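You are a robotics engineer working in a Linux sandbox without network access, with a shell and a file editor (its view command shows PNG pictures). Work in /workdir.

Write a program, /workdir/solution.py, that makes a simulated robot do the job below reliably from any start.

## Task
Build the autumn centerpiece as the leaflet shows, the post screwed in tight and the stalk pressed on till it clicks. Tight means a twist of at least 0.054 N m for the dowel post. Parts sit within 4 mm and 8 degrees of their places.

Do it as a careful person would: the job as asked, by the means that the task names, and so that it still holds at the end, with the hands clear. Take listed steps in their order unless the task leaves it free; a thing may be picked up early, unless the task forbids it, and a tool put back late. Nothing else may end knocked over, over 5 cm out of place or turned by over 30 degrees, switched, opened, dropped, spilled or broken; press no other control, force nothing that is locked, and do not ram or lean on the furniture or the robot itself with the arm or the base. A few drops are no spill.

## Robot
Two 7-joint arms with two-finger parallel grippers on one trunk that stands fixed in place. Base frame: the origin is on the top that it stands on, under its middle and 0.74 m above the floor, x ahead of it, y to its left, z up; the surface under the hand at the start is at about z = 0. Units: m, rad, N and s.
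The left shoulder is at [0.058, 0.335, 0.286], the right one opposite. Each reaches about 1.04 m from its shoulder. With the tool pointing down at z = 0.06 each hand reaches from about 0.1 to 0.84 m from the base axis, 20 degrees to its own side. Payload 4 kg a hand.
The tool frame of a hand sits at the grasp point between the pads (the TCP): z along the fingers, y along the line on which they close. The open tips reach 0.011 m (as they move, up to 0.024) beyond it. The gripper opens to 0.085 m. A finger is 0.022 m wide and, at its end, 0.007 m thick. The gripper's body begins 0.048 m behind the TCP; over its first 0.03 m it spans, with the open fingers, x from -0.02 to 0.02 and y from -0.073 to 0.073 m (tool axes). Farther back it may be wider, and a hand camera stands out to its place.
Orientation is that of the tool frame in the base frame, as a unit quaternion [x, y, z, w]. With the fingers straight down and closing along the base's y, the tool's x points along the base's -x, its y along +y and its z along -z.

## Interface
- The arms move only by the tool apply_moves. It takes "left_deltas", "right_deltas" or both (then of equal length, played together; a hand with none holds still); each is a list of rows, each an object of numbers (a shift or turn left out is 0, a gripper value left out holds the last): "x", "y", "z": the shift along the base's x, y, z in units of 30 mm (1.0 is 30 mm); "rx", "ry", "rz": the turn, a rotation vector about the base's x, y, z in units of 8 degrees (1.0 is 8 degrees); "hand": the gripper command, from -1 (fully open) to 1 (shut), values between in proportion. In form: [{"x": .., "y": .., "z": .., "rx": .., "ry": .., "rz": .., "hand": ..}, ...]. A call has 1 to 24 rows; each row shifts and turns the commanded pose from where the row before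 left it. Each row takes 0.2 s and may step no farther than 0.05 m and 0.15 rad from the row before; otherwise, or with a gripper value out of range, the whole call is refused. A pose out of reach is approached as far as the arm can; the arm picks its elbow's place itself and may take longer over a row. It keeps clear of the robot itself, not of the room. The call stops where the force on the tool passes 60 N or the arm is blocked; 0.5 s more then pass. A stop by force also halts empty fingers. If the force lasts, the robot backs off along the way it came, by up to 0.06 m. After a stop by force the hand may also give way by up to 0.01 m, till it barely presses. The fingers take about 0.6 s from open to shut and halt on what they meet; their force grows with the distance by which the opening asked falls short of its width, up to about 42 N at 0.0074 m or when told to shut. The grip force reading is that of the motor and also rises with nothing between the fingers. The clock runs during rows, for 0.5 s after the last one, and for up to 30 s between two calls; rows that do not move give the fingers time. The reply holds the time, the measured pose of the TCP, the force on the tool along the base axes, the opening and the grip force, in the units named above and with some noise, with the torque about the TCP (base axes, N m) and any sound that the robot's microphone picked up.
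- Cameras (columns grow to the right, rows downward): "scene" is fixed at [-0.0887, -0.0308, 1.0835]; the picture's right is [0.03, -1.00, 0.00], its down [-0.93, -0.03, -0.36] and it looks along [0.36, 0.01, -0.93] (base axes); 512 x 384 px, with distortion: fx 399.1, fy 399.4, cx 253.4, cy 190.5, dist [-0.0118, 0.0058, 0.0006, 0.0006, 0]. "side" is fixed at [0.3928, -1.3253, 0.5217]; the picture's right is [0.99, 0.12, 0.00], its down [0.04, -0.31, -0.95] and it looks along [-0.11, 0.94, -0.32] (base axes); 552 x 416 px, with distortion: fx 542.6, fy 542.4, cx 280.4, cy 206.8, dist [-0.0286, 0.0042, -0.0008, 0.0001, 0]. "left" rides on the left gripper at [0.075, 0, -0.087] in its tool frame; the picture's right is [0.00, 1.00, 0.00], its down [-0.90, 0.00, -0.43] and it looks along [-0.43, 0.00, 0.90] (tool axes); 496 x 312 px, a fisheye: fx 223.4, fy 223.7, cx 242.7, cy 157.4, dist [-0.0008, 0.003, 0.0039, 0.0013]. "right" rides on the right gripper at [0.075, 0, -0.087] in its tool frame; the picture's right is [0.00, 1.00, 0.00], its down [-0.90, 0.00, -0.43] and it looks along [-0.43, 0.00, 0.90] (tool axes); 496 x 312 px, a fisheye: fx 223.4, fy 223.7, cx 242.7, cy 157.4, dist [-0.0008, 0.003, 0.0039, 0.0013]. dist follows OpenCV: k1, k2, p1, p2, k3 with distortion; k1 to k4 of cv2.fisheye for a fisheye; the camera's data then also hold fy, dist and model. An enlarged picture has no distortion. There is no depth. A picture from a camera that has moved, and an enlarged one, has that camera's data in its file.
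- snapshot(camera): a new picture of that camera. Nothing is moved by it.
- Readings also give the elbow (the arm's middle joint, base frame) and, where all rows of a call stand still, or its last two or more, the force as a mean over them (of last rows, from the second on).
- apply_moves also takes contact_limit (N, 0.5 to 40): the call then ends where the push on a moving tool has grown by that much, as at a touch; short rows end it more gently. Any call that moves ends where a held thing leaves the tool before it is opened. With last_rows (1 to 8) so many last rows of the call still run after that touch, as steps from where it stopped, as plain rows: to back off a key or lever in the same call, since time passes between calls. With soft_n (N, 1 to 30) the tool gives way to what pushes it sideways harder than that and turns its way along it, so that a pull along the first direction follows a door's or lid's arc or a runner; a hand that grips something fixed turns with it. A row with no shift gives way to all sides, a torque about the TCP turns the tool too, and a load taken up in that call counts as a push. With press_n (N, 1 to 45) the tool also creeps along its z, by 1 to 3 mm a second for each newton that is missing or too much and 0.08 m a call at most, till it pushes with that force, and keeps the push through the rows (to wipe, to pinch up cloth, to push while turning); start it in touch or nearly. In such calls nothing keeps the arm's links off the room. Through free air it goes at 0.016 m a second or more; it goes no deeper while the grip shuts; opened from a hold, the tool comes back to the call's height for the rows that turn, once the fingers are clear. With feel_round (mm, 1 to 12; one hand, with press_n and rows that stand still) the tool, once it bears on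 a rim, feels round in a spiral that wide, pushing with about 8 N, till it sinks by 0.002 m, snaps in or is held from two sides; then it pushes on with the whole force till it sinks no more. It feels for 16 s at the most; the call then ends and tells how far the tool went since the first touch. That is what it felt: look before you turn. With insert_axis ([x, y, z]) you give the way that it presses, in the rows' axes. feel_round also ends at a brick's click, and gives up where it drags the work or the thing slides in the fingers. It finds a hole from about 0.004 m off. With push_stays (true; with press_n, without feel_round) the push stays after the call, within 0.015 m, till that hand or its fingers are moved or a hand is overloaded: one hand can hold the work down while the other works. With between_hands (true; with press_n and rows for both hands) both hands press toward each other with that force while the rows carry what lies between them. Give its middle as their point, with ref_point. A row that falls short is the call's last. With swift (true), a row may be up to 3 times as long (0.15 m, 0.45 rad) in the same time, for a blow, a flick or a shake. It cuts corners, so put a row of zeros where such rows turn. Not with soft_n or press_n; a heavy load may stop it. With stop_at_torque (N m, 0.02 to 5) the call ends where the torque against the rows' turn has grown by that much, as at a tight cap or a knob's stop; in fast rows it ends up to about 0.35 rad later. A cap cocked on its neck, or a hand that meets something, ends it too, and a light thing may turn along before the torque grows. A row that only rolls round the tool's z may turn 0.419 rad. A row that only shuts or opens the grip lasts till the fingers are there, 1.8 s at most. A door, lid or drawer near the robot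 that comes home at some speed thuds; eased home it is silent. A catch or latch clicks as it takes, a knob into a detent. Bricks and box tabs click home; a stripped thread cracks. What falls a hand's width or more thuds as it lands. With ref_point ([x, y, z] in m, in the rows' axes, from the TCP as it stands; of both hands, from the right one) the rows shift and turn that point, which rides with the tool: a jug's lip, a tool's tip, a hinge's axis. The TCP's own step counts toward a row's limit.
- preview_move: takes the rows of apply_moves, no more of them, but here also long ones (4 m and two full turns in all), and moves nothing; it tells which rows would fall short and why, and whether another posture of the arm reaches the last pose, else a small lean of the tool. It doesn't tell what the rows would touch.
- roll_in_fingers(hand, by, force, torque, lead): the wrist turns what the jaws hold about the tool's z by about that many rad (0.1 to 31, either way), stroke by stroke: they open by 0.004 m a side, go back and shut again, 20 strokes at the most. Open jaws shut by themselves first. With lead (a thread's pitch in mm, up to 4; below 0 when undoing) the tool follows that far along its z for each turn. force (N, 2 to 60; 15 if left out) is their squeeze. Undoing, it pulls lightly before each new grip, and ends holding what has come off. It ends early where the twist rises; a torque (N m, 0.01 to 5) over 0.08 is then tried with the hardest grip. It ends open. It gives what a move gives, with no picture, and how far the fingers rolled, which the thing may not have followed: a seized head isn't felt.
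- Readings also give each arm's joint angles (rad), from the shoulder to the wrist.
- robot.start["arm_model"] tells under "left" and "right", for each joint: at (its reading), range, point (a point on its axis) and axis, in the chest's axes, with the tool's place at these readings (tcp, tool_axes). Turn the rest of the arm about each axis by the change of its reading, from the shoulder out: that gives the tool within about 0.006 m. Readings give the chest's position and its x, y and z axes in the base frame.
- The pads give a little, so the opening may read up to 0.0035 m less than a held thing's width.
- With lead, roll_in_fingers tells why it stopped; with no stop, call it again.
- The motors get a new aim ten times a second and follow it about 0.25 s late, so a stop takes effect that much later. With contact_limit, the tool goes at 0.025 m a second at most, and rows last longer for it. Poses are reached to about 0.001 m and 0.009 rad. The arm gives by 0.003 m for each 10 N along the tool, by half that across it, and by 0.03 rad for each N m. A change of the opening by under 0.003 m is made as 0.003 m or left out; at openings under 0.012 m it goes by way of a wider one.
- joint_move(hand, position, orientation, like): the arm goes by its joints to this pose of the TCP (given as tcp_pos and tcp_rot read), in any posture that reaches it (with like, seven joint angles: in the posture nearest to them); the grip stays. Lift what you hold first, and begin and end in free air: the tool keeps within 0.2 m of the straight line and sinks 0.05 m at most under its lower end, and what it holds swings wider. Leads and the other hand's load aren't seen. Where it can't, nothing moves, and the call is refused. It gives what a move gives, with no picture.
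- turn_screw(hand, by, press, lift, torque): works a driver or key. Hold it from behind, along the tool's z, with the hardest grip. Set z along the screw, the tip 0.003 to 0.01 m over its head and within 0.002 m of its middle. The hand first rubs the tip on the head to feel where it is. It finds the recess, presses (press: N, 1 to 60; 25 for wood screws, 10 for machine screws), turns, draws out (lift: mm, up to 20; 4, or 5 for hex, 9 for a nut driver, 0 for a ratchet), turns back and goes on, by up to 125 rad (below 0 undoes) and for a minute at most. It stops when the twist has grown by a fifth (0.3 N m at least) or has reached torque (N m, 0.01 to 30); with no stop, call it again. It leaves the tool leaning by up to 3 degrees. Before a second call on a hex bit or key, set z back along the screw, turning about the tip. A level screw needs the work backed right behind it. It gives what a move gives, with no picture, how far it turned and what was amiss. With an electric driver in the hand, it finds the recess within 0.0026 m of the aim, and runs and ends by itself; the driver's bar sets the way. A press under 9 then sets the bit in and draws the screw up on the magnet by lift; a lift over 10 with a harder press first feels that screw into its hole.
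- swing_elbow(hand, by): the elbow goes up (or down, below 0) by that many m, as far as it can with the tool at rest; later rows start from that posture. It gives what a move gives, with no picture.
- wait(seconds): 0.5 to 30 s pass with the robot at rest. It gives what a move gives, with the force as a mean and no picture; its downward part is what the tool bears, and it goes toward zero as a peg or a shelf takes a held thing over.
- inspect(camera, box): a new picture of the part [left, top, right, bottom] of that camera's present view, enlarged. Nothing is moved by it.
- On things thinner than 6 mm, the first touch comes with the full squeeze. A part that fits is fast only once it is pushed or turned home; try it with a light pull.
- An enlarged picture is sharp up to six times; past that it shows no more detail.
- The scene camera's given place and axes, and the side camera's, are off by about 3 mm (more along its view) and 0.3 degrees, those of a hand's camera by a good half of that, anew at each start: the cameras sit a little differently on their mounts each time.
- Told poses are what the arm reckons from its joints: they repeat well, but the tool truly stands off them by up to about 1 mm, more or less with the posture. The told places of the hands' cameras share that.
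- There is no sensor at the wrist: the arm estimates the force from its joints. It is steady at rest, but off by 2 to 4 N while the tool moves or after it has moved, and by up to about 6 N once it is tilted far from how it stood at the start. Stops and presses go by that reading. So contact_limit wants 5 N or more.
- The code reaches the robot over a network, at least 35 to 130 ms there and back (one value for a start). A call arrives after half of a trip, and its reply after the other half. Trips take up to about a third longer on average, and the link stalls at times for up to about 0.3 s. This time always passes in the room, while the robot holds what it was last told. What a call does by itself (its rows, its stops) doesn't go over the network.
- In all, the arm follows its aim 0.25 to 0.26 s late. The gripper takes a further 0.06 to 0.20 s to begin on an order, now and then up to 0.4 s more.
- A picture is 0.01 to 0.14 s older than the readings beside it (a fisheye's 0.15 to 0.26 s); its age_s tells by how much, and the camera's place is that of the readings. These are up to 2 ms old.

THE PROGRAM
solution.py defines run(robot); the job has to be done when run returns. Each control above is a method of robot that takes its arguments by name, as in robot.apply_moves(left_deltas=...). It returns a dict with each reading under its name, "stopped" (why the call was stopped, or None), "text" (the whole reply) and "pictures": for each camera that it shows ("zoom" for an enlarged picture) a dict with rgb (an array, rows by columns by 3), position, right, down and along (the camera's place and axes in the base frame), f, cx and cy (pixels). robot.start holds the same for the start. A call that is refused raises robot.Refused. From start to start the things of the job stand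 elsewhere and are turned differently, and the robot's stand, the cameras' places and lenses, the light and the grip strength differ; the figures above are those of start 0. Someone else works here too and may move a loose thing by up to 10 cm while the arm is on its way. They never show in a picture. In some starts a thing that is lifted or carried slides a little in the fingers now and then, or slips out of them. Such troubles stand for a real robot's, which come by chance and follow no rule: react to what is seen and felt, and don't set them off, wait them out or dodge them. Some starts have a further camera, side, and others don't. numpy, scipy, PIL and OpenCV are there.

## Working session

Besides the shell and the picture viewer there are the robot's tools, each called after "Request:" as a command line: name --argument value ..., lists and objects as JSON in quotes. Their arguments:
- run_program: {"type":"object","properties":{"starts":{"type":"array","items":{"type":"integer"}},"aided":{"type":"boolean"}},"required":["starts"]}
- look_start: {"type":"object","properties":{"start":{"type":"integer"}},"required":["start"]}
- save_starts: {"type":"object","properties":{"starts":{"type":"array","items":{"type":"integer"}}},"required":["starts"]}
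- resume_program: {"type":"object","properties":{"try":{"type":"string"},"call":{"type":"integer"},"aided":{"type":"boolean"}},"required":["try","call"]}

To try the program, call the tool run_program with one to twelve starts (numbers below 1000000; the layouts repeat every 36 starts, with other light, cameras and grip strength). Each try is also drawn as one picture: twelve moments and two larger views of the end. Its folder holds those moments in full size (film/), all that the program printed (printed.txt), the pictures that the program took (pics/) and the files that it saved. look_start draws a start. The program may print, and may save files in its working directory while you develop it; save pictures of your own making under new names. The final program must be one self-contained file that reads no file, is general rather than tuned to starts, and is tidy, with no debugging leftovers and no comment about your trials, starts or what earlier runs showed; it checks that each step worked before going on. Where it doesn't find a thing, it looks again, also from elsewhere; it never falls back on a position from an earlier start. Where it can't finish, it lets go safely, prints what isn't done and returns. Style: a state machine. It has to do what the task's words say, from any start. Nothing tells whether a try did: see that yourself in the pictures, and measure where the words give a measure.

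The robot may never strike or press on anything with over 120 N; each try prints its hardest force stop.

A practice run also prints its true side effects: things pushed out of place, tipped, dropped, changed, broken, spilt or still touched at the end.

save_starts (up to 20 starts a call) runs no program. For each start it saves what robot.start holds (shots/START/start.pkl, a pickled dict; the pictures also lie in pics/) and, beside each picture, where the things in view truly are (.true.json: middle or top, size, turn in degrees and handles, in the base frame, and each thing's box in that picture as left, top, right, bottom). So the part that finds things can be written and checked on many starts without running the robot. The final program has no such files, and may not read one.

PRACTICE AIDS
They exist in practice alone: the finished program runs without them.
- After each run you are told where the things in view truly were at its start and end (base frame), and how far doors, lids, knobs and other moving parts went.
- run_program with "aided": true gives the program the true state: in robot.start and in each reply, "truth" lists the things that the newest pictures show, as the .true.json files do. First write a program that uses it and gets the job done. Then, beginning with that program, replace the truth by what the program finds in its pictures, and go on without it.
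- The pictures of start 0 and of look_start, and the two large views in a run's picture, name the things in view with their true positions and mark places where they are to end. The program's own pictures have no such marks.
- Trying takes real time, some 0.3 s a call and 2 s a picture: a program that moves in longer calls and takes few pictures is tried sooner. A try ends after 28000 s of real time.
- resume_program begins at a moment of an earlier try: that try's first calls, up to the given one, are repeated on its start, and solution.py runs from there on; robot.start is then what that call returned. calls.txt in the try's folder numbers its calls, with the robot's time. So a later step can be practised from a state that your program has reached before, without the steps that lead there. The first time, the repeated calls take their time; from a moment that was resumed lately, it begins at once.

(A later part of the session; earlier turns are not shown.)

```bash
cd /workdir; cat /tmp/label.out | tail -20; echo ----; cat /tmp/train.out | tail -40; ps aux | grep -E "label|train" | head; wc -l src/*.py dev/*.py
```

```text
runs/018_start0 {'left': array([ 0.  ,  0.01, -0.1 ,  0.  ]), 'right': array([ 0.03,  0.01, -0.  ,  0.  ])}
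runs/018_start1 {'left': array([-0.03, -0.01, -0.05,  0.  ]), 'right': array([ 0.02,  0.02, -0.04,  0.  ])}
runs/018_start10 {'left': array([ 0.04,  0.  , -0.12,  0.  ]), 'right': array([ 0.05, -0.03,  0.04,  0.  ])}
runs/018_start11 {'left': array([ 0.  , -0.01, -0.04,  0.  ]), 'right': array([-0.02, -0.04,  0.1 ,  0.  ])}
----
agent     5280  0.0  0.0   4320  2696 ?        S    04:18   0:00 grep -E label|train
    92 src/a_geo.py
   153 src/b_kit.py
    55 src/c0_colours.py
   311 src/c_vision.py
   207 src/d1_room.py
   188 src/d2_find.py
   263 src/e_arm.py
   203 src/f_plan.py
   486 src/g_job.py
     5 dev/build.py
    16 dev/cast.py
    68 dev/collect.py
    45 dev/cstat.py
    35 dev/data.py
    15 dev/ends.py
    37 dev/exp1.py
    74 dev/exp2.py
    21 dev/exp3.py
    12 dev/exp4.py
    21 dev/exp5.py
    46 dev/geo.py
    20 dev/gripfig.py
    72 dev/h.py
    59 dev/lab.py
    69 dev/label.py
    14 dev/mont.py
    39 dev/prof.py
    37 dev/rv.py
    19 dev/slides.py
  1958 dev/sol.py
    97 dev/spy.py
    21 dev/stalks.py
    22 dev/sum.py
    29 dev/t1.py
    11 dev/t2.py
    11 dev/t3.py
    11 dev/t4.py
    39 dev/t5.py
    21 dev/t6.py
    17 dev/t7.py
     8 dev/t7r.py
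    11 dev/t8.py
    55 dev/train.py
    21 dev/truth.py
    11 dev/vm.py
    42 dev/vt.py
  5067 totalcat: /tmp/train.out: No such file or directory
```

```bash
cd /workdir; cat src/a_geo.py src/b_kit.py; head -c 1500 src/c0_colours.py
```

```text
"""Builds the autumn centerpiece of the leaflet with a two-armed robot.

Lengths are metres in the base frame; tables of dimensions are written in millimetres.
"""
from dataclasses import dataclass, field, replace
from functools import cached_property, lru_cache

import cv2
import numpy as np
from scipy import ndimage
from scipy.spatial.transform import Rotation

MM = 0.001
DEG = np.pi / 180
UP = np.array([0.0, 0.0, 1.0])


# ---------------------------------------------------------------- geometry

def unit(v):
    v = np.asarray(v, float)
    return v / np.maximum(np.linalg.norm(v, axis=-1, keepdims=True), 1e-12)


def wrap(angle):
    return (angle + np.pi) % (2 * np.pi) - np.pi


def spin(rotation_vector):
    return Rotation.from_rotvec(rotation_vector).as_matrix()


def rotvec(matrix):
    return Rotation.from_matrix(matrix).as_rotvec()


def heading(angle):
    return np.stack([np.cos(angle), np.sin(angle), np.zeros_like(angle)], -1)


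def leaning(axis):
    """The smallest turn that takes the vertical to this axis."""
    side = np.cross(UP, axis)
    if np.linalg.norm(side) < 1e-9:
        side = np.array([1.0, 0.0, 0.0])
    return spin(unit(side) * np.arccos(np.clip(axis[2], -1, 1)))


def tool_axes(yaw, tilt=0.0):
    """Fingers down. A tilt above 0 swings them toward the azimuth yaw, which lowers the camera."""
    return spin(np.multiply.outer(yaw, UP)) @ spin([0, -tilt, 0]) @ np.diag([-1.0, 1.0, -1.0])


def yaw_of(axes):
    return np.arctan2(-axes[..., 0, 1], axes[..., 1, 1])


class Pose:
    """A place and three axes (as columns)."""

    def __init__(self, p, axes=np.eye(3)):
        self.p, self.axes = np.array(p, float), np.array(axes, float)

    @property
    def axis(self):
        return self.axes[:, 2]

    def out(self, local):
        return self.p + np.asarray(local) @ self.axes.T

    def into(self, point):
        return (np.asarray(point) - self.p) @ self.axes

    def __matmul__(self, other):
        return Pose(self.out(other.p), self.axes @ other.axes)

    def inverse(self):
        return Pose(-self.p @ self.axes, self.axes.T)

    def shifted(self, by):
        return Pose(self.p + by, self.axes)

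    def raised(self, by):
        return self.shifted(by * UP)

    def toward(self, other, share):
        turn = spin(share * rotvec(other.axes @ self.axes.T))
        return Pose(self.p + share * (other.p - self.p), turn @ self.axes)


class Trouble(Exception):
    """A step did not work."""


# ---------------------------------------------------------------- the kit

@dataclass(eq=False)
class Kind:
    """A sort of thing. Its frame has the origin at its foot and z along its axis."""
    name: str
    colours: tuple               # none where it looks like the table
    profile: np.ndarray          # (height, radius, raggedness) from foot to top
    rims: np.ndarray             # of its holes: (x, y, z, radius)
    outline: np.ndarray = None   # (x, y) round a flat thing, counterclockwise
    width: float = 0.0           # between the pads
    grip_at: float = 0.0         # height of the grip
    grip_depth: float = 0.0      # of that point behind the fingertips
    tilts: tuple = ()            # of the hand against the axis, best first
    enters: float = 0.0          # how deep it sits in its hole
    rests: tuple = ()            # the leans of its axis at which it may come to rest

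    @property
    def flat(self):
        return self.outline is not None

    @property
    def height(self):
        return self.profile[-1, 0]

    @property
    def radius(self):
        return self.profile[:, 1].max()

    @property
    def size(self):
        """The radius of a ball round it."""
        return np.hypot(self.profile[:, 0] - self.height / 2, self.profile[:, 1]).max()

    @cached_property
    def bulk(self):
        """The middle of its volume."""
        heights = np.linspace(0, self.height, 50)
        return np.average(heights, weights=self.radius_at(heights) ** 2) * UP

    @cached_property
    def body(self):
        """Points spread through its volume."""
        random = np.random.default_rng(0)
        if self.flat:
            return np.c_[self.outline * random.uniform(0.4, 0.85, (len(self.outline), 1)),
                         np.full(len(self.outline), self.height)]
        points = random.uniform([-self.radius, -self.radius, 0], [self.radius, self.radius, self.height], (600, 3))
        return points[np.hypot(points[:, 0], points[:, 1]) < 0.85 * self.radius_at(points[:, 2])]

    def radius_at(self, heights):
        return np.interp(heights, self.profile[:, 0], self.profile[:, 1], left=0, right=0)

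    def depth_under(self, lean):
        """How far it reaches below the middle of its volume when its axis leans so."""
        z, r, _ = self.profile.T
        return ((self.bulk[2] - z) * np.cos(lean) + r * np.sin(lean)).max()


def make_kind(name, colours, profile, rims=(), outline=None, grip=(0, 0, 0), tilts=(), enters=0, rests=(0, 90)):
    profile = np.array([(*row, 0.2)[:3] for row in profile]) * MM
    return Kind(name, tuple(colours.split()), profile, np.reshape(rims, (-1, 4)) * MM,
                None if outline is None else np.array(outline) * MM, *np.array(grip) * MM,
                tuple(np.multiply(tilts, DEG)), enters * MM, tuple(np.multiply(rests, DEG)))


def pumpkin(name, colours, radius, height, tilts):
    shape = [(0, 0.42), (0.02, 0.58), (0.08, 0.74), (0.18, 0.88), (0.33, 0.97), (0.5, 1.0)]
    shape += [(1 - z, r) for z, r in shape[-2::-1]]
    return make_kind(name, colours, [(z * height, r * radius * 0.98, 0.022 * radius) for z, r in shape],
                     [(0, 0, z, r) for z, r in ((0, 6.5), (1, 5.5), (height - 1, 5.5), (height, 6.5))],
                     grip=(2 * radius, height / 2, 8), tilts=tilts, rests=(0, 28, 75))


def leaf(name, colour, length, width):
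    share = np.linspace(0, 1, 57)[:-1]
    lobes = np.sin(np.pi * share) ** 0.78 * (0.845 + 0.155 * abs(np.sin(7 * np.pi * share)))
    edge = np.c_[(length + 1.6) * (0.5 - share), (width + 1.6) / 2 * lobes]
    return make_kind(name, colour, [(0, length / 2), (5, length / 2)], [(0, 0, 0, 5.35), (0, 0, 5, 5.35)],
                     np.vstack([edge, -edge]), (width, 2.5, 4), (-24, -22, 34, 38, 44), rests=(0,))


def dahlia(colour):
    profile = [(0, 2.4), (0.6, 3), (38, 3), (42, 5, 1), (44.5, 14.5, 2), (47, 18, 2), (53.5, 15.8, 1.5),
               (57.7, 10.8, 1.2), (60.3, 4.5, 1.2), (62, 0.5, 1.2)]
    return make_kind(f'{colour} dahlia', colour, profile, grip=(41, 50, 8), tilts=ANY_TILT, enters=16,
                     rests=(0, 70, 180))


def board(name, colour, length, width, height, corner, rims=()):
    angles = np.linspace(0, np.pi / 2, 6)
    quarter = np.c_[length / 2 - corner + corner * np.cos(angles), width / 2 - corner + corner * np.sin(angles)]
    half = np.vstack([quarter, quarter[::-1] * [-1, 1]])
    return make_kind(name, colour, [(0, length / 2, 0.5), (height, length / 2, 0.5)], rims, np.vstack([half, -half]),
                     (width, 0, 0))


ANY_TILT = (20, 30, 10, 40, 0, 46, -15, -30, -40, -46, 55, -55, -65, 65, -75, -90)
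POST = make_kind('post', '', [(0, 2.4), (0.6, 3), (10, 3), (10.01, 5), (137, 5, 0.35), (138, 4.2)],
                 grip=(10, 124, 14), tilts=(0,), enters=10)
LARGE_LEAF, SMALL_LEAF = leaf('large leaf', 'green', 92, 48), leaf('small leaf', 'coral', 78, 40)
ORANGE = pumpkin('orange pumpkin', 'orange', 29, 42, (-24, 32, 38, -20, 44))
LILAC = pumpkin('lilac pumpkin', 'lilac', 24, 35, (20, 30, 10, 40, 0, -10, -20, -30, 46, -40))
CREAM = pumpkin('cream pumpkin', 'cream paper', 19, 28, ANY_TILT)
STALK = make_kind('stalk', 'olive', [(0, 10.3), (21, 7), (30.5, 7.5)], [(0, 0, 0, 6)],
                  grip=(15, 15, 8), tilts=(-75, -60, -90, -45, -30, 30, 45, 60, 75, 90, 10, -105), enters=11,
                  rests=(0, 97, 180))
CONE = make_kind('cone', 'scales', [(0, 3.4), (0.6, 4), (17, 4), (17.01, 6, 1), (20, 11, 1), (24, 17, 1),
                                    (31, 20.3, 1), (41, 20.3, 1), (48, 18, 1), (55, 14.7, 1), (64, 8.3, 1),
                                    (68, 3.5, 1), (69, 1, 1)],
                 grip=(42.5, 32, 8), tilts=(30, 40) + ANY_TILT[:1] + ANY_TILT[4:], enters=17, rests=(0, 85))
HOLDER = make_kind('holder', 'brass', [(0, 11.4), (0.6, 12), (10, 12), (10.01, 17), (14, 17), (14.01, 14.5),
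                                       (28, 14.5), (32, 17)], [(0, 0, 32, 12.3), (0, 0, 31, 11.3)],
                   grip=(34, 24, 8), tilts=ANY_TILT, enters=10, rests=(0, 90, 180))
RED, YELLOW, PINK = dahlia('red'), dahlia('yellow'), dahlia('pink')
CANDLE = make_kind('candle', 'orange', [(0, 9.8), (0.7, 10.5), (98, 10.5), (108, 4)],
                   grip=(21, 78, 10), tilts=ANY_TILT, enters=18)

# The plank's y points to its back. Each hole: x, y, radius at the mouth.
HOLES = {'post': (0, 15, 4.25), 'cone left': (-72, 32, 5.3), 'cone right': (72, 32, 5.3),
         'holder left': (-127.5, 0, 13.3), 'holder right': (127.5, 0, 13.3),
         'dahlia left': (-60, -40, 4.3), 'dahlia middle': (0, -46.5, 4.3), 'dahlia right': (60, -40, 4.3)}
PLANK = board('plank', 'walnut', 320, 130, 31, 22,
              [(0, 15, 31, 7.5)] + [(x, y, 31 - d, r - d) for x, y, r in HOLES.values() for d in (0, 1)])
TRAY = board('tray', 'pale', 280, 220, 9, 12)
BLOCK = board('block', 'pale', 36, 36, 20, 2)


@dataclass(eq=False)
class Part:
    kind: Kind
    pose: Pose

    @property
    def middle(self):
        return self.pose.out([0, 0, self.kind.height / 2])

    def covers(self, eye, points):
        """Whether it stands between the eye and these points."""
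        kind, ends = self.kind, self.pose.into(points)
        sight = unit(self.pose.into(eye) - ends)
        if kind.flat:
            crossing = ends + sight * (kind.height - ends[:, 2:]) / np.maximum(sight[:, 2:], 1e-3)
            xs, ys = kind.outline[:len(kind.outline) // 2 + 1][::-1].T
            within = abs(crossing[:, 1]) < np.interp(crossing[:, 0], xs, ys, left=0, right=0)
            return within & (ends[:, 2] < kind.height - 0.0005)
        nearest = ((kind.height / 2 * UP - ends) * sight).sum(1, keepdims=True)
        steps = np.maximum(nearest + np.linspace(-kind.size, kind.size, 40), 0.001)
        line = ends[:, None] + steps[..., None] * sight[:, None]
        radii = kind.radius_at(line[..., 2])
        return ((radii > 0) & (np.hypot(line[..., 0], line[..., 1]) < 1.06 * radii)).any(1)


# ---------------------------------------------------------------- colours

# Swatches: the colour, its log weight, and the middle and spread of warmth, tint, lightness and roughness.
SWATCHES = [
    ('other',  10.1, (-0.20, -0.05, 4.60, -4.19), (0.05, 0.025, 0.17, 0.20)),
    ('other',   9.1, (-0.17, -0.03, 4.40, -3.93), (0.06, 0.027, 0.22, 0.25)),
    ('other',   6.2, (-0.06,  0.04, 4.00, -3.35), (0.12, 0.052, 0.37, 0.52)),
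    ('other',   3.6, ( 0.65,  0.08, 4.36, -2.81), (0.23, 0.098, 0.63, 0.40)),
    ('other',   8.9, ( 0.65,  0.07, 4.71, -4.07), (0.09, 0.020, 0.18, 0.25)),
    ('other',   8.5, ( 0.58,  0.03, 5.03, -4.28), (0.11, 0.032, 0.18, 0.22)),
    ('other',   6.2, ( 0.18,  0.02, 5.04, -3.94), (0.06, 0.019, 0.20, 0.28)),
    ('other',   5.9, ( 0.49,  0.05, 4.65, -3.76), (0.15, 0.040, 0.42, 0.46)),
    ('paper',   6.2, ( 0.21,  0.03, 4.80, -3.18), (0.08, 0.038, 0.31, 0.60)),
    ('paper',   8.7, ( 0.19,  0.01, 5.18, -4.28), (0.05, 0.024, 0.19, 0.27)),
    ('pale',    6.5, ( 0.58, -0.01, 4.92, -3.35), (0.12, 0.031, 0.34, 0.61)),
    ('pale',    0.7, ( 1.05,  0.09, 4.53, -2.47), (0.24, 0.136, 0.54, 0.86)),
    ('pale',    9.3, ( 0.49, -0.02, 5.16, -4.15), (0.08, 0.024, 0.20, 0.24)),
    ('walnut',  7.8, ( 0.31,  0.11, 4.57, -4.14), (0.07, 0.032, 0.21, 0.29)),
    ('walnut',  5.8, ( 0.31,  0.10, 4.43, -3.54), (0.07, 0.033, 0.23, 0.67)),
    ('green',   8.4, ( 0.35, -0.41, 4.79, -3.95), (0.07, 0.076, 0.16, 0.47)),
    ('green',   4.4, ( 0.48, -0.46, 4.14, -2.77), (0.
```

```bash
cd /workdir; cat src/c_vision.py
```

```text
# ---------------------------------------------------------------- pictures

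def behind_fingers(eye, points, opening):
    """Whether the gripper is in the line of sight to these points. All in the tool frame."""
    y, z = opening / 2, fingertip(opening)
    way = np.where(abs(points - eye) < 1e-9, 1e-9, points - eye)
    boxes = [((-0.02, -0.075, -0.2), (0.02, 0.075, z - 0.062))]
    for side in (1, -1):
        boxes += [((-0.0115, side * (y + 0.0004), z - 0.04), (0.0115, side * (y + 0.013), z + 0.0005)),
                  ((-0.02, side * (y + 0.003), z - 0.065), (0.02, side * (y + 0.03), z - 0.036))]
    hidden = np.zeros(way.shape[:-1], bool)
    for corner, opposite in boxes:
        first, second = (corner - eye) / way, (opposite - eye) / way
        enter, leave = np.minimum(first, second).max(-1), np.maximum(first, second).min(-1)
        hidden |= (enter < leave) & (enter < 1) & (leave > 0)
    return hidden


class Picture:
    """An enlarged, undistorted picture of a hand's camera."""

    def __init__(self, data, camera, tool, opening, focus, load=None, cast=0.0):
        self.camera, self.tool, self.opening, self.focus, self.load = camera, tool, opening, focus, load
        self.f, self.centre = data['f'], np.array([data['cx'], data['cy']])
        self.size = np.array(data['rgb'].shape[1::-1])
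        red, green, blue = cv2.split(np.log(cv2.GaussianBlur(data['rgb'].astype(np.float32), (0, 0), 0.8) + 8))
        self.tones = np.dstack([2.2 * (red - green), 1.5 * (blue - green), green])
        self.cast, self.shares = cast, None

    def project(self, points):
        local = self.camera.into(points)
        return self.f * local[..., :2] / np.maximum(local[..., 2:], 0.01) + self.centre

    def rays(self, pixels):
        flat = (np.asarray(pixels) - self.centre) / self.f
        return unit(np.concatenate([flat, np.ones_like(flat[..., :1])], -1) @ self.camera.axes.T)

    def at_height(self, pixels, z):
        rays = self.rays(pixels)
        return self.camera.p + rays * (z - self.camera.p[2]) / np.minimum(rays[..., 2:], -0.02)

    def scale(self, points):
        """Pixels to the metre there."""
        return self.f / np.maximum(self.camera.into(points)[..., 2], 0.01)

    def shows(self, points, border=0):
        pixels = self.project(points)
        within = ((pixels > border) & (pixels < self.size - 1 - border)).all(-1)
        return within & ~behind_fingers(self.tool.into(self.camera.p), self.tool.into(points), self.opening)

    def looks(self):
        """At half size: warmth, tint, lightness and roughness, less the camera's cast."""
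        redness, blueness, green = cv2.split(self.tones / np.float32([2.2, 1.5, 1]))
        light = green + redness / 2
        zoom = 1000 / self.scale(self.focus)
        coarse = cv2.resize(cv2.GaussianBlur(light, (0, 0), 0.4 / zoom), None, fx=zoom, fy=zoom)
        rough = cv2.GaussianBlur(np.sqrt(np.maximum(cv2.cornerMinEigenVal(coarse, 7), 0)), (0, 0), 1.0)
        maps = 0.55 * redness - 0.83 * blueness, 0.83 * redness + 0.55 * blueness, light, np.log(rough + 0.01)
        return np.dstack([cv2.resize(one, self.size // 2, interpolation=cv2.INTER_AREA) for one in maps]) - self.cast

    def colour(self, names):
        """For each pixel, the chance that it has one of these colours."""
        if self.shares is None:
            self.shares = colour_shares(self.looks().astype(np.float32))
        return cv2.resize(sum(self.shares[name] for name in names), self.size)


def sample(image, pixels):
    pixels = np.asarray(pixels, np.float32)
    return cv2.remap(image, pixels[..., 0], pixels[..., 1], cv2.INTER_LINEAR, borderMode=cv2.BORDER_REPLICATE)


def colour_at(points, colours, pictures):
    """The chance that the points have one of the colours; not a number where no picture shows them."""
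    points = points.reshape(-1, *points.shape[-2:])
    seen = np.array([picture.shows(points) for picture in pictures])
    values = np.array([sample(picture.colour(colours), picture.project(points)) for picture in pictures])
    return (values * seen).sum(0) / np.where(seen.any(0), seen.sum(0), np.nan)


# ---------------------------------------------------------------- the edges that a thing should show

@dataclass
class Edges:
    points: np.ndarray
    along: np.ndarray       # direction of the edge
    outward: np.ndarray     # away from the thing's own colour
    slack: np.ndarray       # how far the real edge may stray
    outer: np.ndarray       # whether it borders on the background
    dark: np.ndarray        # whether it runs round a dark hole

    def only(self, keep):
        return Edges(*(values[keep] for values in vars(self).values()))


def make_edges(points, along, outward, slack, outer, dark=False):
    return Edges(points, np.broadcast_to(along, points.shape), np.broadcast_to(outward, points.shape),
                 *(np.broadcast_to(value, len(points)) for value in (slack, outer, dark)))


def joined(pieces):
    return Edges(*(np.concatenate(values) for values in zip(*(vars(piece).values() for piece in pieces))))


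def circle(centre, radius, spacing, slack, outer, dark=False):
    out = heading(np.linspace(0, 2 * np.pi, max(10, int(2 * np.pi * radius / spacing)), endpoint=False))
    return make_edges(centre + radius * out, np.cross(UP, out), out, slack, outer, dark)


def rim_edges(kind, eye, spacing):
    """The rims of the holes in the face that is turned to the eye."""
    pieces = []
    for x, y, z, radius in kind.rims:
        face, sign = (kind.height, 1) if z > kind.height / 2 else (0.0, -1)
        if sign * (eye[2] - face) > 0.15 * np.linalg.norm(eye - [x, y, face]):
            rim = circle([x, y, z], radius, min(spacing, 0.0012), 0.0002, False, radius < 0.007 < kind.height)
            crossing = rim.points + (eye - rim.points) * ((face - z) / (eye[2] - z))
            pieces.append(rim.only(np.linalg.norm(crossing[:, :2] - [x, y], axis=1) < radius + abs(face - z) + 1e-6))
    return pieces


def flat_edges(kind, eye, spacing):
    corners = np.vstack([kind.outline, kind.outline[:1]])
    run = np.r_[0, np.cumsum(np.linalg.norm(np.diff(corners, axis=0), axis=1))]
    stops = np.arange(spacing / 2, run[-1], spacing)

    def walk(by):
        return np.stack([np.interp(by % run[-1], run, corners[:, i]) for i in (0, 1)] + [0 * by], -1)
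    foot, along = walk(stops), unit(walk(stops + 0.001) - walk(stops - 0.001))
    outward = np.cross(along, UP)
    side_seen = ((eye - foot) * outward).sum(1) > 0
    near, far = (foot + kind.height * UP, foot) if eye[2] > kind.height / 2 else (foot, foot + kind.height * UP)
    return [make_edges(near, along, outward, kind.profile[0, 2], ~side_seen),
            make_edges(far, along, outward, kind.profile[0, 2], True).only(side_seen)]


def turned_edges(kind, eye, spacing):
    """Where the surface of a turned part bends away from the eye, as far as the part doesn't hide it."""
    z, r, slack = kind.profile.T
    dz, dr = np.diff(np.r_[0, z, z[-1]]), np.diff(np.r_[0, r, 0])
    faces = unit(np.c_[dz, -dr])                        # their normals: away from the axis, along it
    reach, azimuth = max(np.hypot(eye[0], eye[1]), 1e-6), np.arctan2(eye[1], eye[0])
    pieces = []
    for i in range(len(z)):
        if faces[i, 0] * faces[i + 1, 1] > faces[i, 1] * faces[i + 1, 0]:
            ring = circle([0, 0, z[i]], r[i], spacing, slack[i], True)
            normals = [ring.outward * face[0] + UP * face[1] for face in faces[i:i + 2]]
            seen = [((eye - ring.points) * normal).sum(1) > 0 for normal in normals]
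            sight = unit(eye - ring.points)
            normal = normals[0] + normals[1]
            ring.outward = normal - sight * (normal * sight).sum(1, keepdims=True)
            ring.outer = seen[0] != seen[1]
            crease = faces[i] @ faces[i + 1] < 0.8 and r[i] > 0.0035 and slack[i] < 0.0003
            pieces.append(ring.only(ring.outer | (seen[0] & crease)))
        if i and faces[i, 0] > 0.05:
            cosine = (r[i] - faces[i, 1] / faces[i, 0] * (eye[2] - z[i])) / reach
            count = int(round(np.hypot(dz[i], dr[i]) * reach / np.linalg.norm(eye - z[i] * UP) / spacing))
            share = ((np.arange(count) + 0.5) / max(count, 1))[:, None]
            for side in (1, -1) if abs(cosine) < 1 else ():
                out = heading(np.array(azimuth + side * np.arccos(cosine)))
                step = dr[i] * out + dz[i] * UP
                pieces.append(make_edges(r[i - 1] * out + z[i - 1] * UP + share * step, unit(step),
                                         faces[i, 0] * out + faces[i, 1] * UP, max(slack[i - 1], slack[i]), True))
    edges = joined(pieces)
    steps = np.geomspace(0.0008, 2 * kind.size, 28)
    line = edges.points[:, None] + np.r_[steps, -steps][:, None] * unit(eye - edges.points)[:, None]
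    inside = np.hypot(line[..., 0], line[..., 1]) < kind.radius_at(line[..., 2]) - 0.0002
    edges.outer = edges.outer & ~inside[:, len(steps):].any(1)
    return [edges.only(~inside[:, :len(steps)].any(1) & (edges.outer | (edges.slack < 0.0005)))]


def edges_of(kind, pose, picture, blockers=()):
    eye = pose.into(picture.camera.p)
    spacing = max(3 / picture.scale(pose.p), min(kind.size, 0.05) / 22)
    edges = joined((flat_edges if kind.flat else turned_edges)(kind, eye, spacing) + rim_edges(kind, eye, spacing))
    edges.points, edges.along, edges.outward = pose.out(edges.points), *([edges.along, edges.outward] @ pose.axes.T)
    edges = edges.only(picture.shows(edges.points, 3))
    for blocker in [*blockers, picture.load] if picture.load and picture.load.kind is not kind else blockers:
        edges = edges.only(~blocker.covers(picture.camera.p, edges.points))
    return edges


# ---------------------------------------------------------------- fitting poses to pictures

CHANCE_REWARD = 0.35    # what a line earns on a busy picture by luck


def freedom(shift=(0, 0, 0), turn=(0, 0, 0), axes=np.eye(3)):
    """The motions that a fit may make: columns of (shift, turn) along the given axes, as large as they are likely."""
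    sizes = np.r_[np.multiply(shift, MM), np.multiply(turn, DEG)]
    return (np.kron(np.eye(2), axes) * sizes)[:, sizes > 0]


def moved(pose, pivot, motion):
    turn = spin(motion[3:])
    return Pose(pivot + motion[:3] + turn @ (pose.p - pivot), turn @ pose.axes)


class Probes:
    """Short lines across the expected edges, with what the picture shows along each of them."""

    def __init__(self, picture, edges, colours, pivot, motions, doubt):
        pixels = picture.project(edges.points)

        def flow(shift):
            return (picture.project(edges.points + 1e-4 * shift) - pixels) / 1e-4
        along = unit(flow(edges.along))
        across = along[:, ::-1] * [1, -1]
        across *= np.where((flow(edges.outward) * across).sum(1) < 0, -1, 1)[:, None]
        self.scale, self.outer, self.count = picture.scale(edges.points), edges.outer, len(pixels)
        self.slack = np.hypot(edges.slack * self.scale, 0.8)
        gains = [(flow(motion[:3] + np.cross(motion[3:], edges.points - pivot)) * across).sum(1)
                 for motion in motions.T]
        self.gains = np.stack(gains + [0.6 * edges.slack * self.scale * edges.outer], -1)   # the last: its size
        if self.count == 0:
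            return
        self.half = int(min(90, (3 * np.linalg.norm(self.gains @ doubt, axis=1) + 3 * self.slack).max() + 8))
        lines = pixels[:, None] + np.arange(-self.half, self.half + 1)[:, None] * across[:, None]
        tones = sum(sample(picture.tones, lines + side * along[:, None]) for side in (-1.5, 0, 1.5)) / 3
        step = np.linalg.norm(ndimage.correlate1d(tones, [-0.5, -0.5, 0, 0.5, 0.5], axis=1, mode='nearest'), axis=2)
        crest = (step / (ndimage.maximum_filter1d(step, 7, axis=1) + 1e-6)) ** 8
        crest /= np.maximum(ndimage.uniform_filter1d(crest, 5, axis=1) * 5, 1)
        self.edge = crest * step ** 2 / (step ** 2 + 0.1 ** 2)
        self.contrast = np.tanh(-2 * self.fall(tones[..., 2])) * edges.dark[:, None]
        if colours:
            self.contrast += self.fall(sample(picture.colour(colours), lines)) * edges.outer[:, None]
        self.edge *= np.where((edges.outer & bool(colours) | edges.dark)[:, None], 0.75 + 0.25 * self.contrast, 1)

    def fall(self, values):
        """By how much the values along each line are higher just inside than just outside."""
        span = int(max(3, 0.0025 * np.median(self.scale)))
        total = np.pad(np.cumsum(values, 1), ((0, 0), (span, span)), mode='edge')
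        fall = (2 * total[:, span:-span] - total[:, :-2 * span] - total[:, 2 * span:]) / span
        fall[:, :span] = fall[:, -span:] = 0
        return fall

    def table(self, blur):
        """The reward for each line at each offset, for edges that may be off by this many pixels."""
        width = np.hypot(self.slack, blur)[:, None]
        length = self.edge.shape[1]
        spread = np.exp(-2 * (np.pi * width * np.fft.rfftfreq(length + 40)) ** 2)
        near = np.fft.irfft(np.fft.rfft(self.edge, length + 40) * spread, length + 40)[:, :length] * width * 2.5
        return np.tanh(1.3 * near) + 0.6 * np.maximum(self.contrast, -0.3)

    def rewards(self, table, trials):
        """(trial, line): the reward after each trial motion."""
        offsets = np.clip(trials @ self.gains.T + self.half, 0, 2 * self.half - 1e-3)
        first = offsets.astype(int)
        share, first = offsets - first, first + np.arange(self.count) * table.shape[1]
        return table.take(first) * (1 - share) + table.take(first + 1) * share


@dataclass
class Fit:
    pose: Pose
    support: float      # how well the pictures show the expected edges, about 0 to 1
    fill: float = 0.0   # the share of it that has the expected colour

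    @property
    def score(self):
        return self.support + 0.6 * self.fill


def fit(edges_for, colours, pose, pivot, motions, pictures, effort=1.0):
    """The pose near the given one whose edges the pictures show best, by a narrowing random search."""
    random = np.random.default_rng(0)
    count, trials = motions.shape[1] + 1, int(400 * effort)
    state, doubt = np.zeros(count), np.eye(count)
    for narrowest in (0.25, 0.06, 0.0) if effort >= 1 else (0.2, 0.0):
        now, base = moved(pose, pivot, motions @ state[:-1]), np.r_[state[:-1], 0]
        probes = [Probes(picture, edges_for(now, picture), colours, pivot + motions[:3] @ state[:-1], motions, doubt)
                  for picture in pictures]
        probes = [probe for probe in probes if probe.count >= 8]
        if not probes:
            return Fit(pose, 0.0)
        for round_number in range(5):
            tried = state + random.standard_normal((trials, count)) @ doubt.T
            tried[0] = state
            worth = -0.5 * (tried ** 2).sum(1)
            for probe in probes:
                table = probe.table(0.35 * np.linalg.norm(probe.gains @ doubt, axis=1))
                worth += probe.rewards(table, tried - base).sum(1) * min(0.5, 70 / probe.count)
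            best = tried[np.argsort(-worth)[:trials // 12]]
            if narrowest == 0 and round_number == 4:
                best = best[:8]
            state = best[:len(best) // 2].mean(0)
            scatter = (best - state).T @ (best - state) / len(best)
            doubt = np.linalg.cholesky(0.8 * scatter + 0.2 * doubt @ doubt.T * 0.5 + 1e-8 * np.eye(count))
        doubt = np.linalg.cholesky(doubt @ doubt.T + narrowest ** 2 * np.eye(count))
    rewards = np.concatenate([probe.rewards(probe.table(0.0), (state - base)[None])[0] for probe in probes])
    outer = sum(probe.outer.sum() for probe in probes)
    support = CHANCE_REWARD + (rewards - CHANCE_REWARD).sum() / max(outer, 0.6 * len(rewards))
    return Fit(moved(pose, pivot, motions @ state[:-1]), float(support))


def fit_part(kind, pose, motions, pictures, pivot=None, blockers=(), effort=1.0):
    pivot = pose.out(kind.bulk) if pivot is None else pivot
    found = fit(lambda now, picture: edges_of(kind, now, picture, blockers), kind.colours, pose, pivot, motions,
                pictures, effort)
    found.fill = fill_of(Part(kind, found.pose), pictures)
    return found


def fill_of(part, pictures):
    """The share of a part's body that has its colour in the pictures."""
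    if not part.kind.colours:
        return 0.5
    chances = colour_at(part.pose.out(part.kind.body), part.kind.colours, pictures)
    return float(np.nansum(chances) / max(np.isfinite(chances).sum(), chances.size / 2))
```

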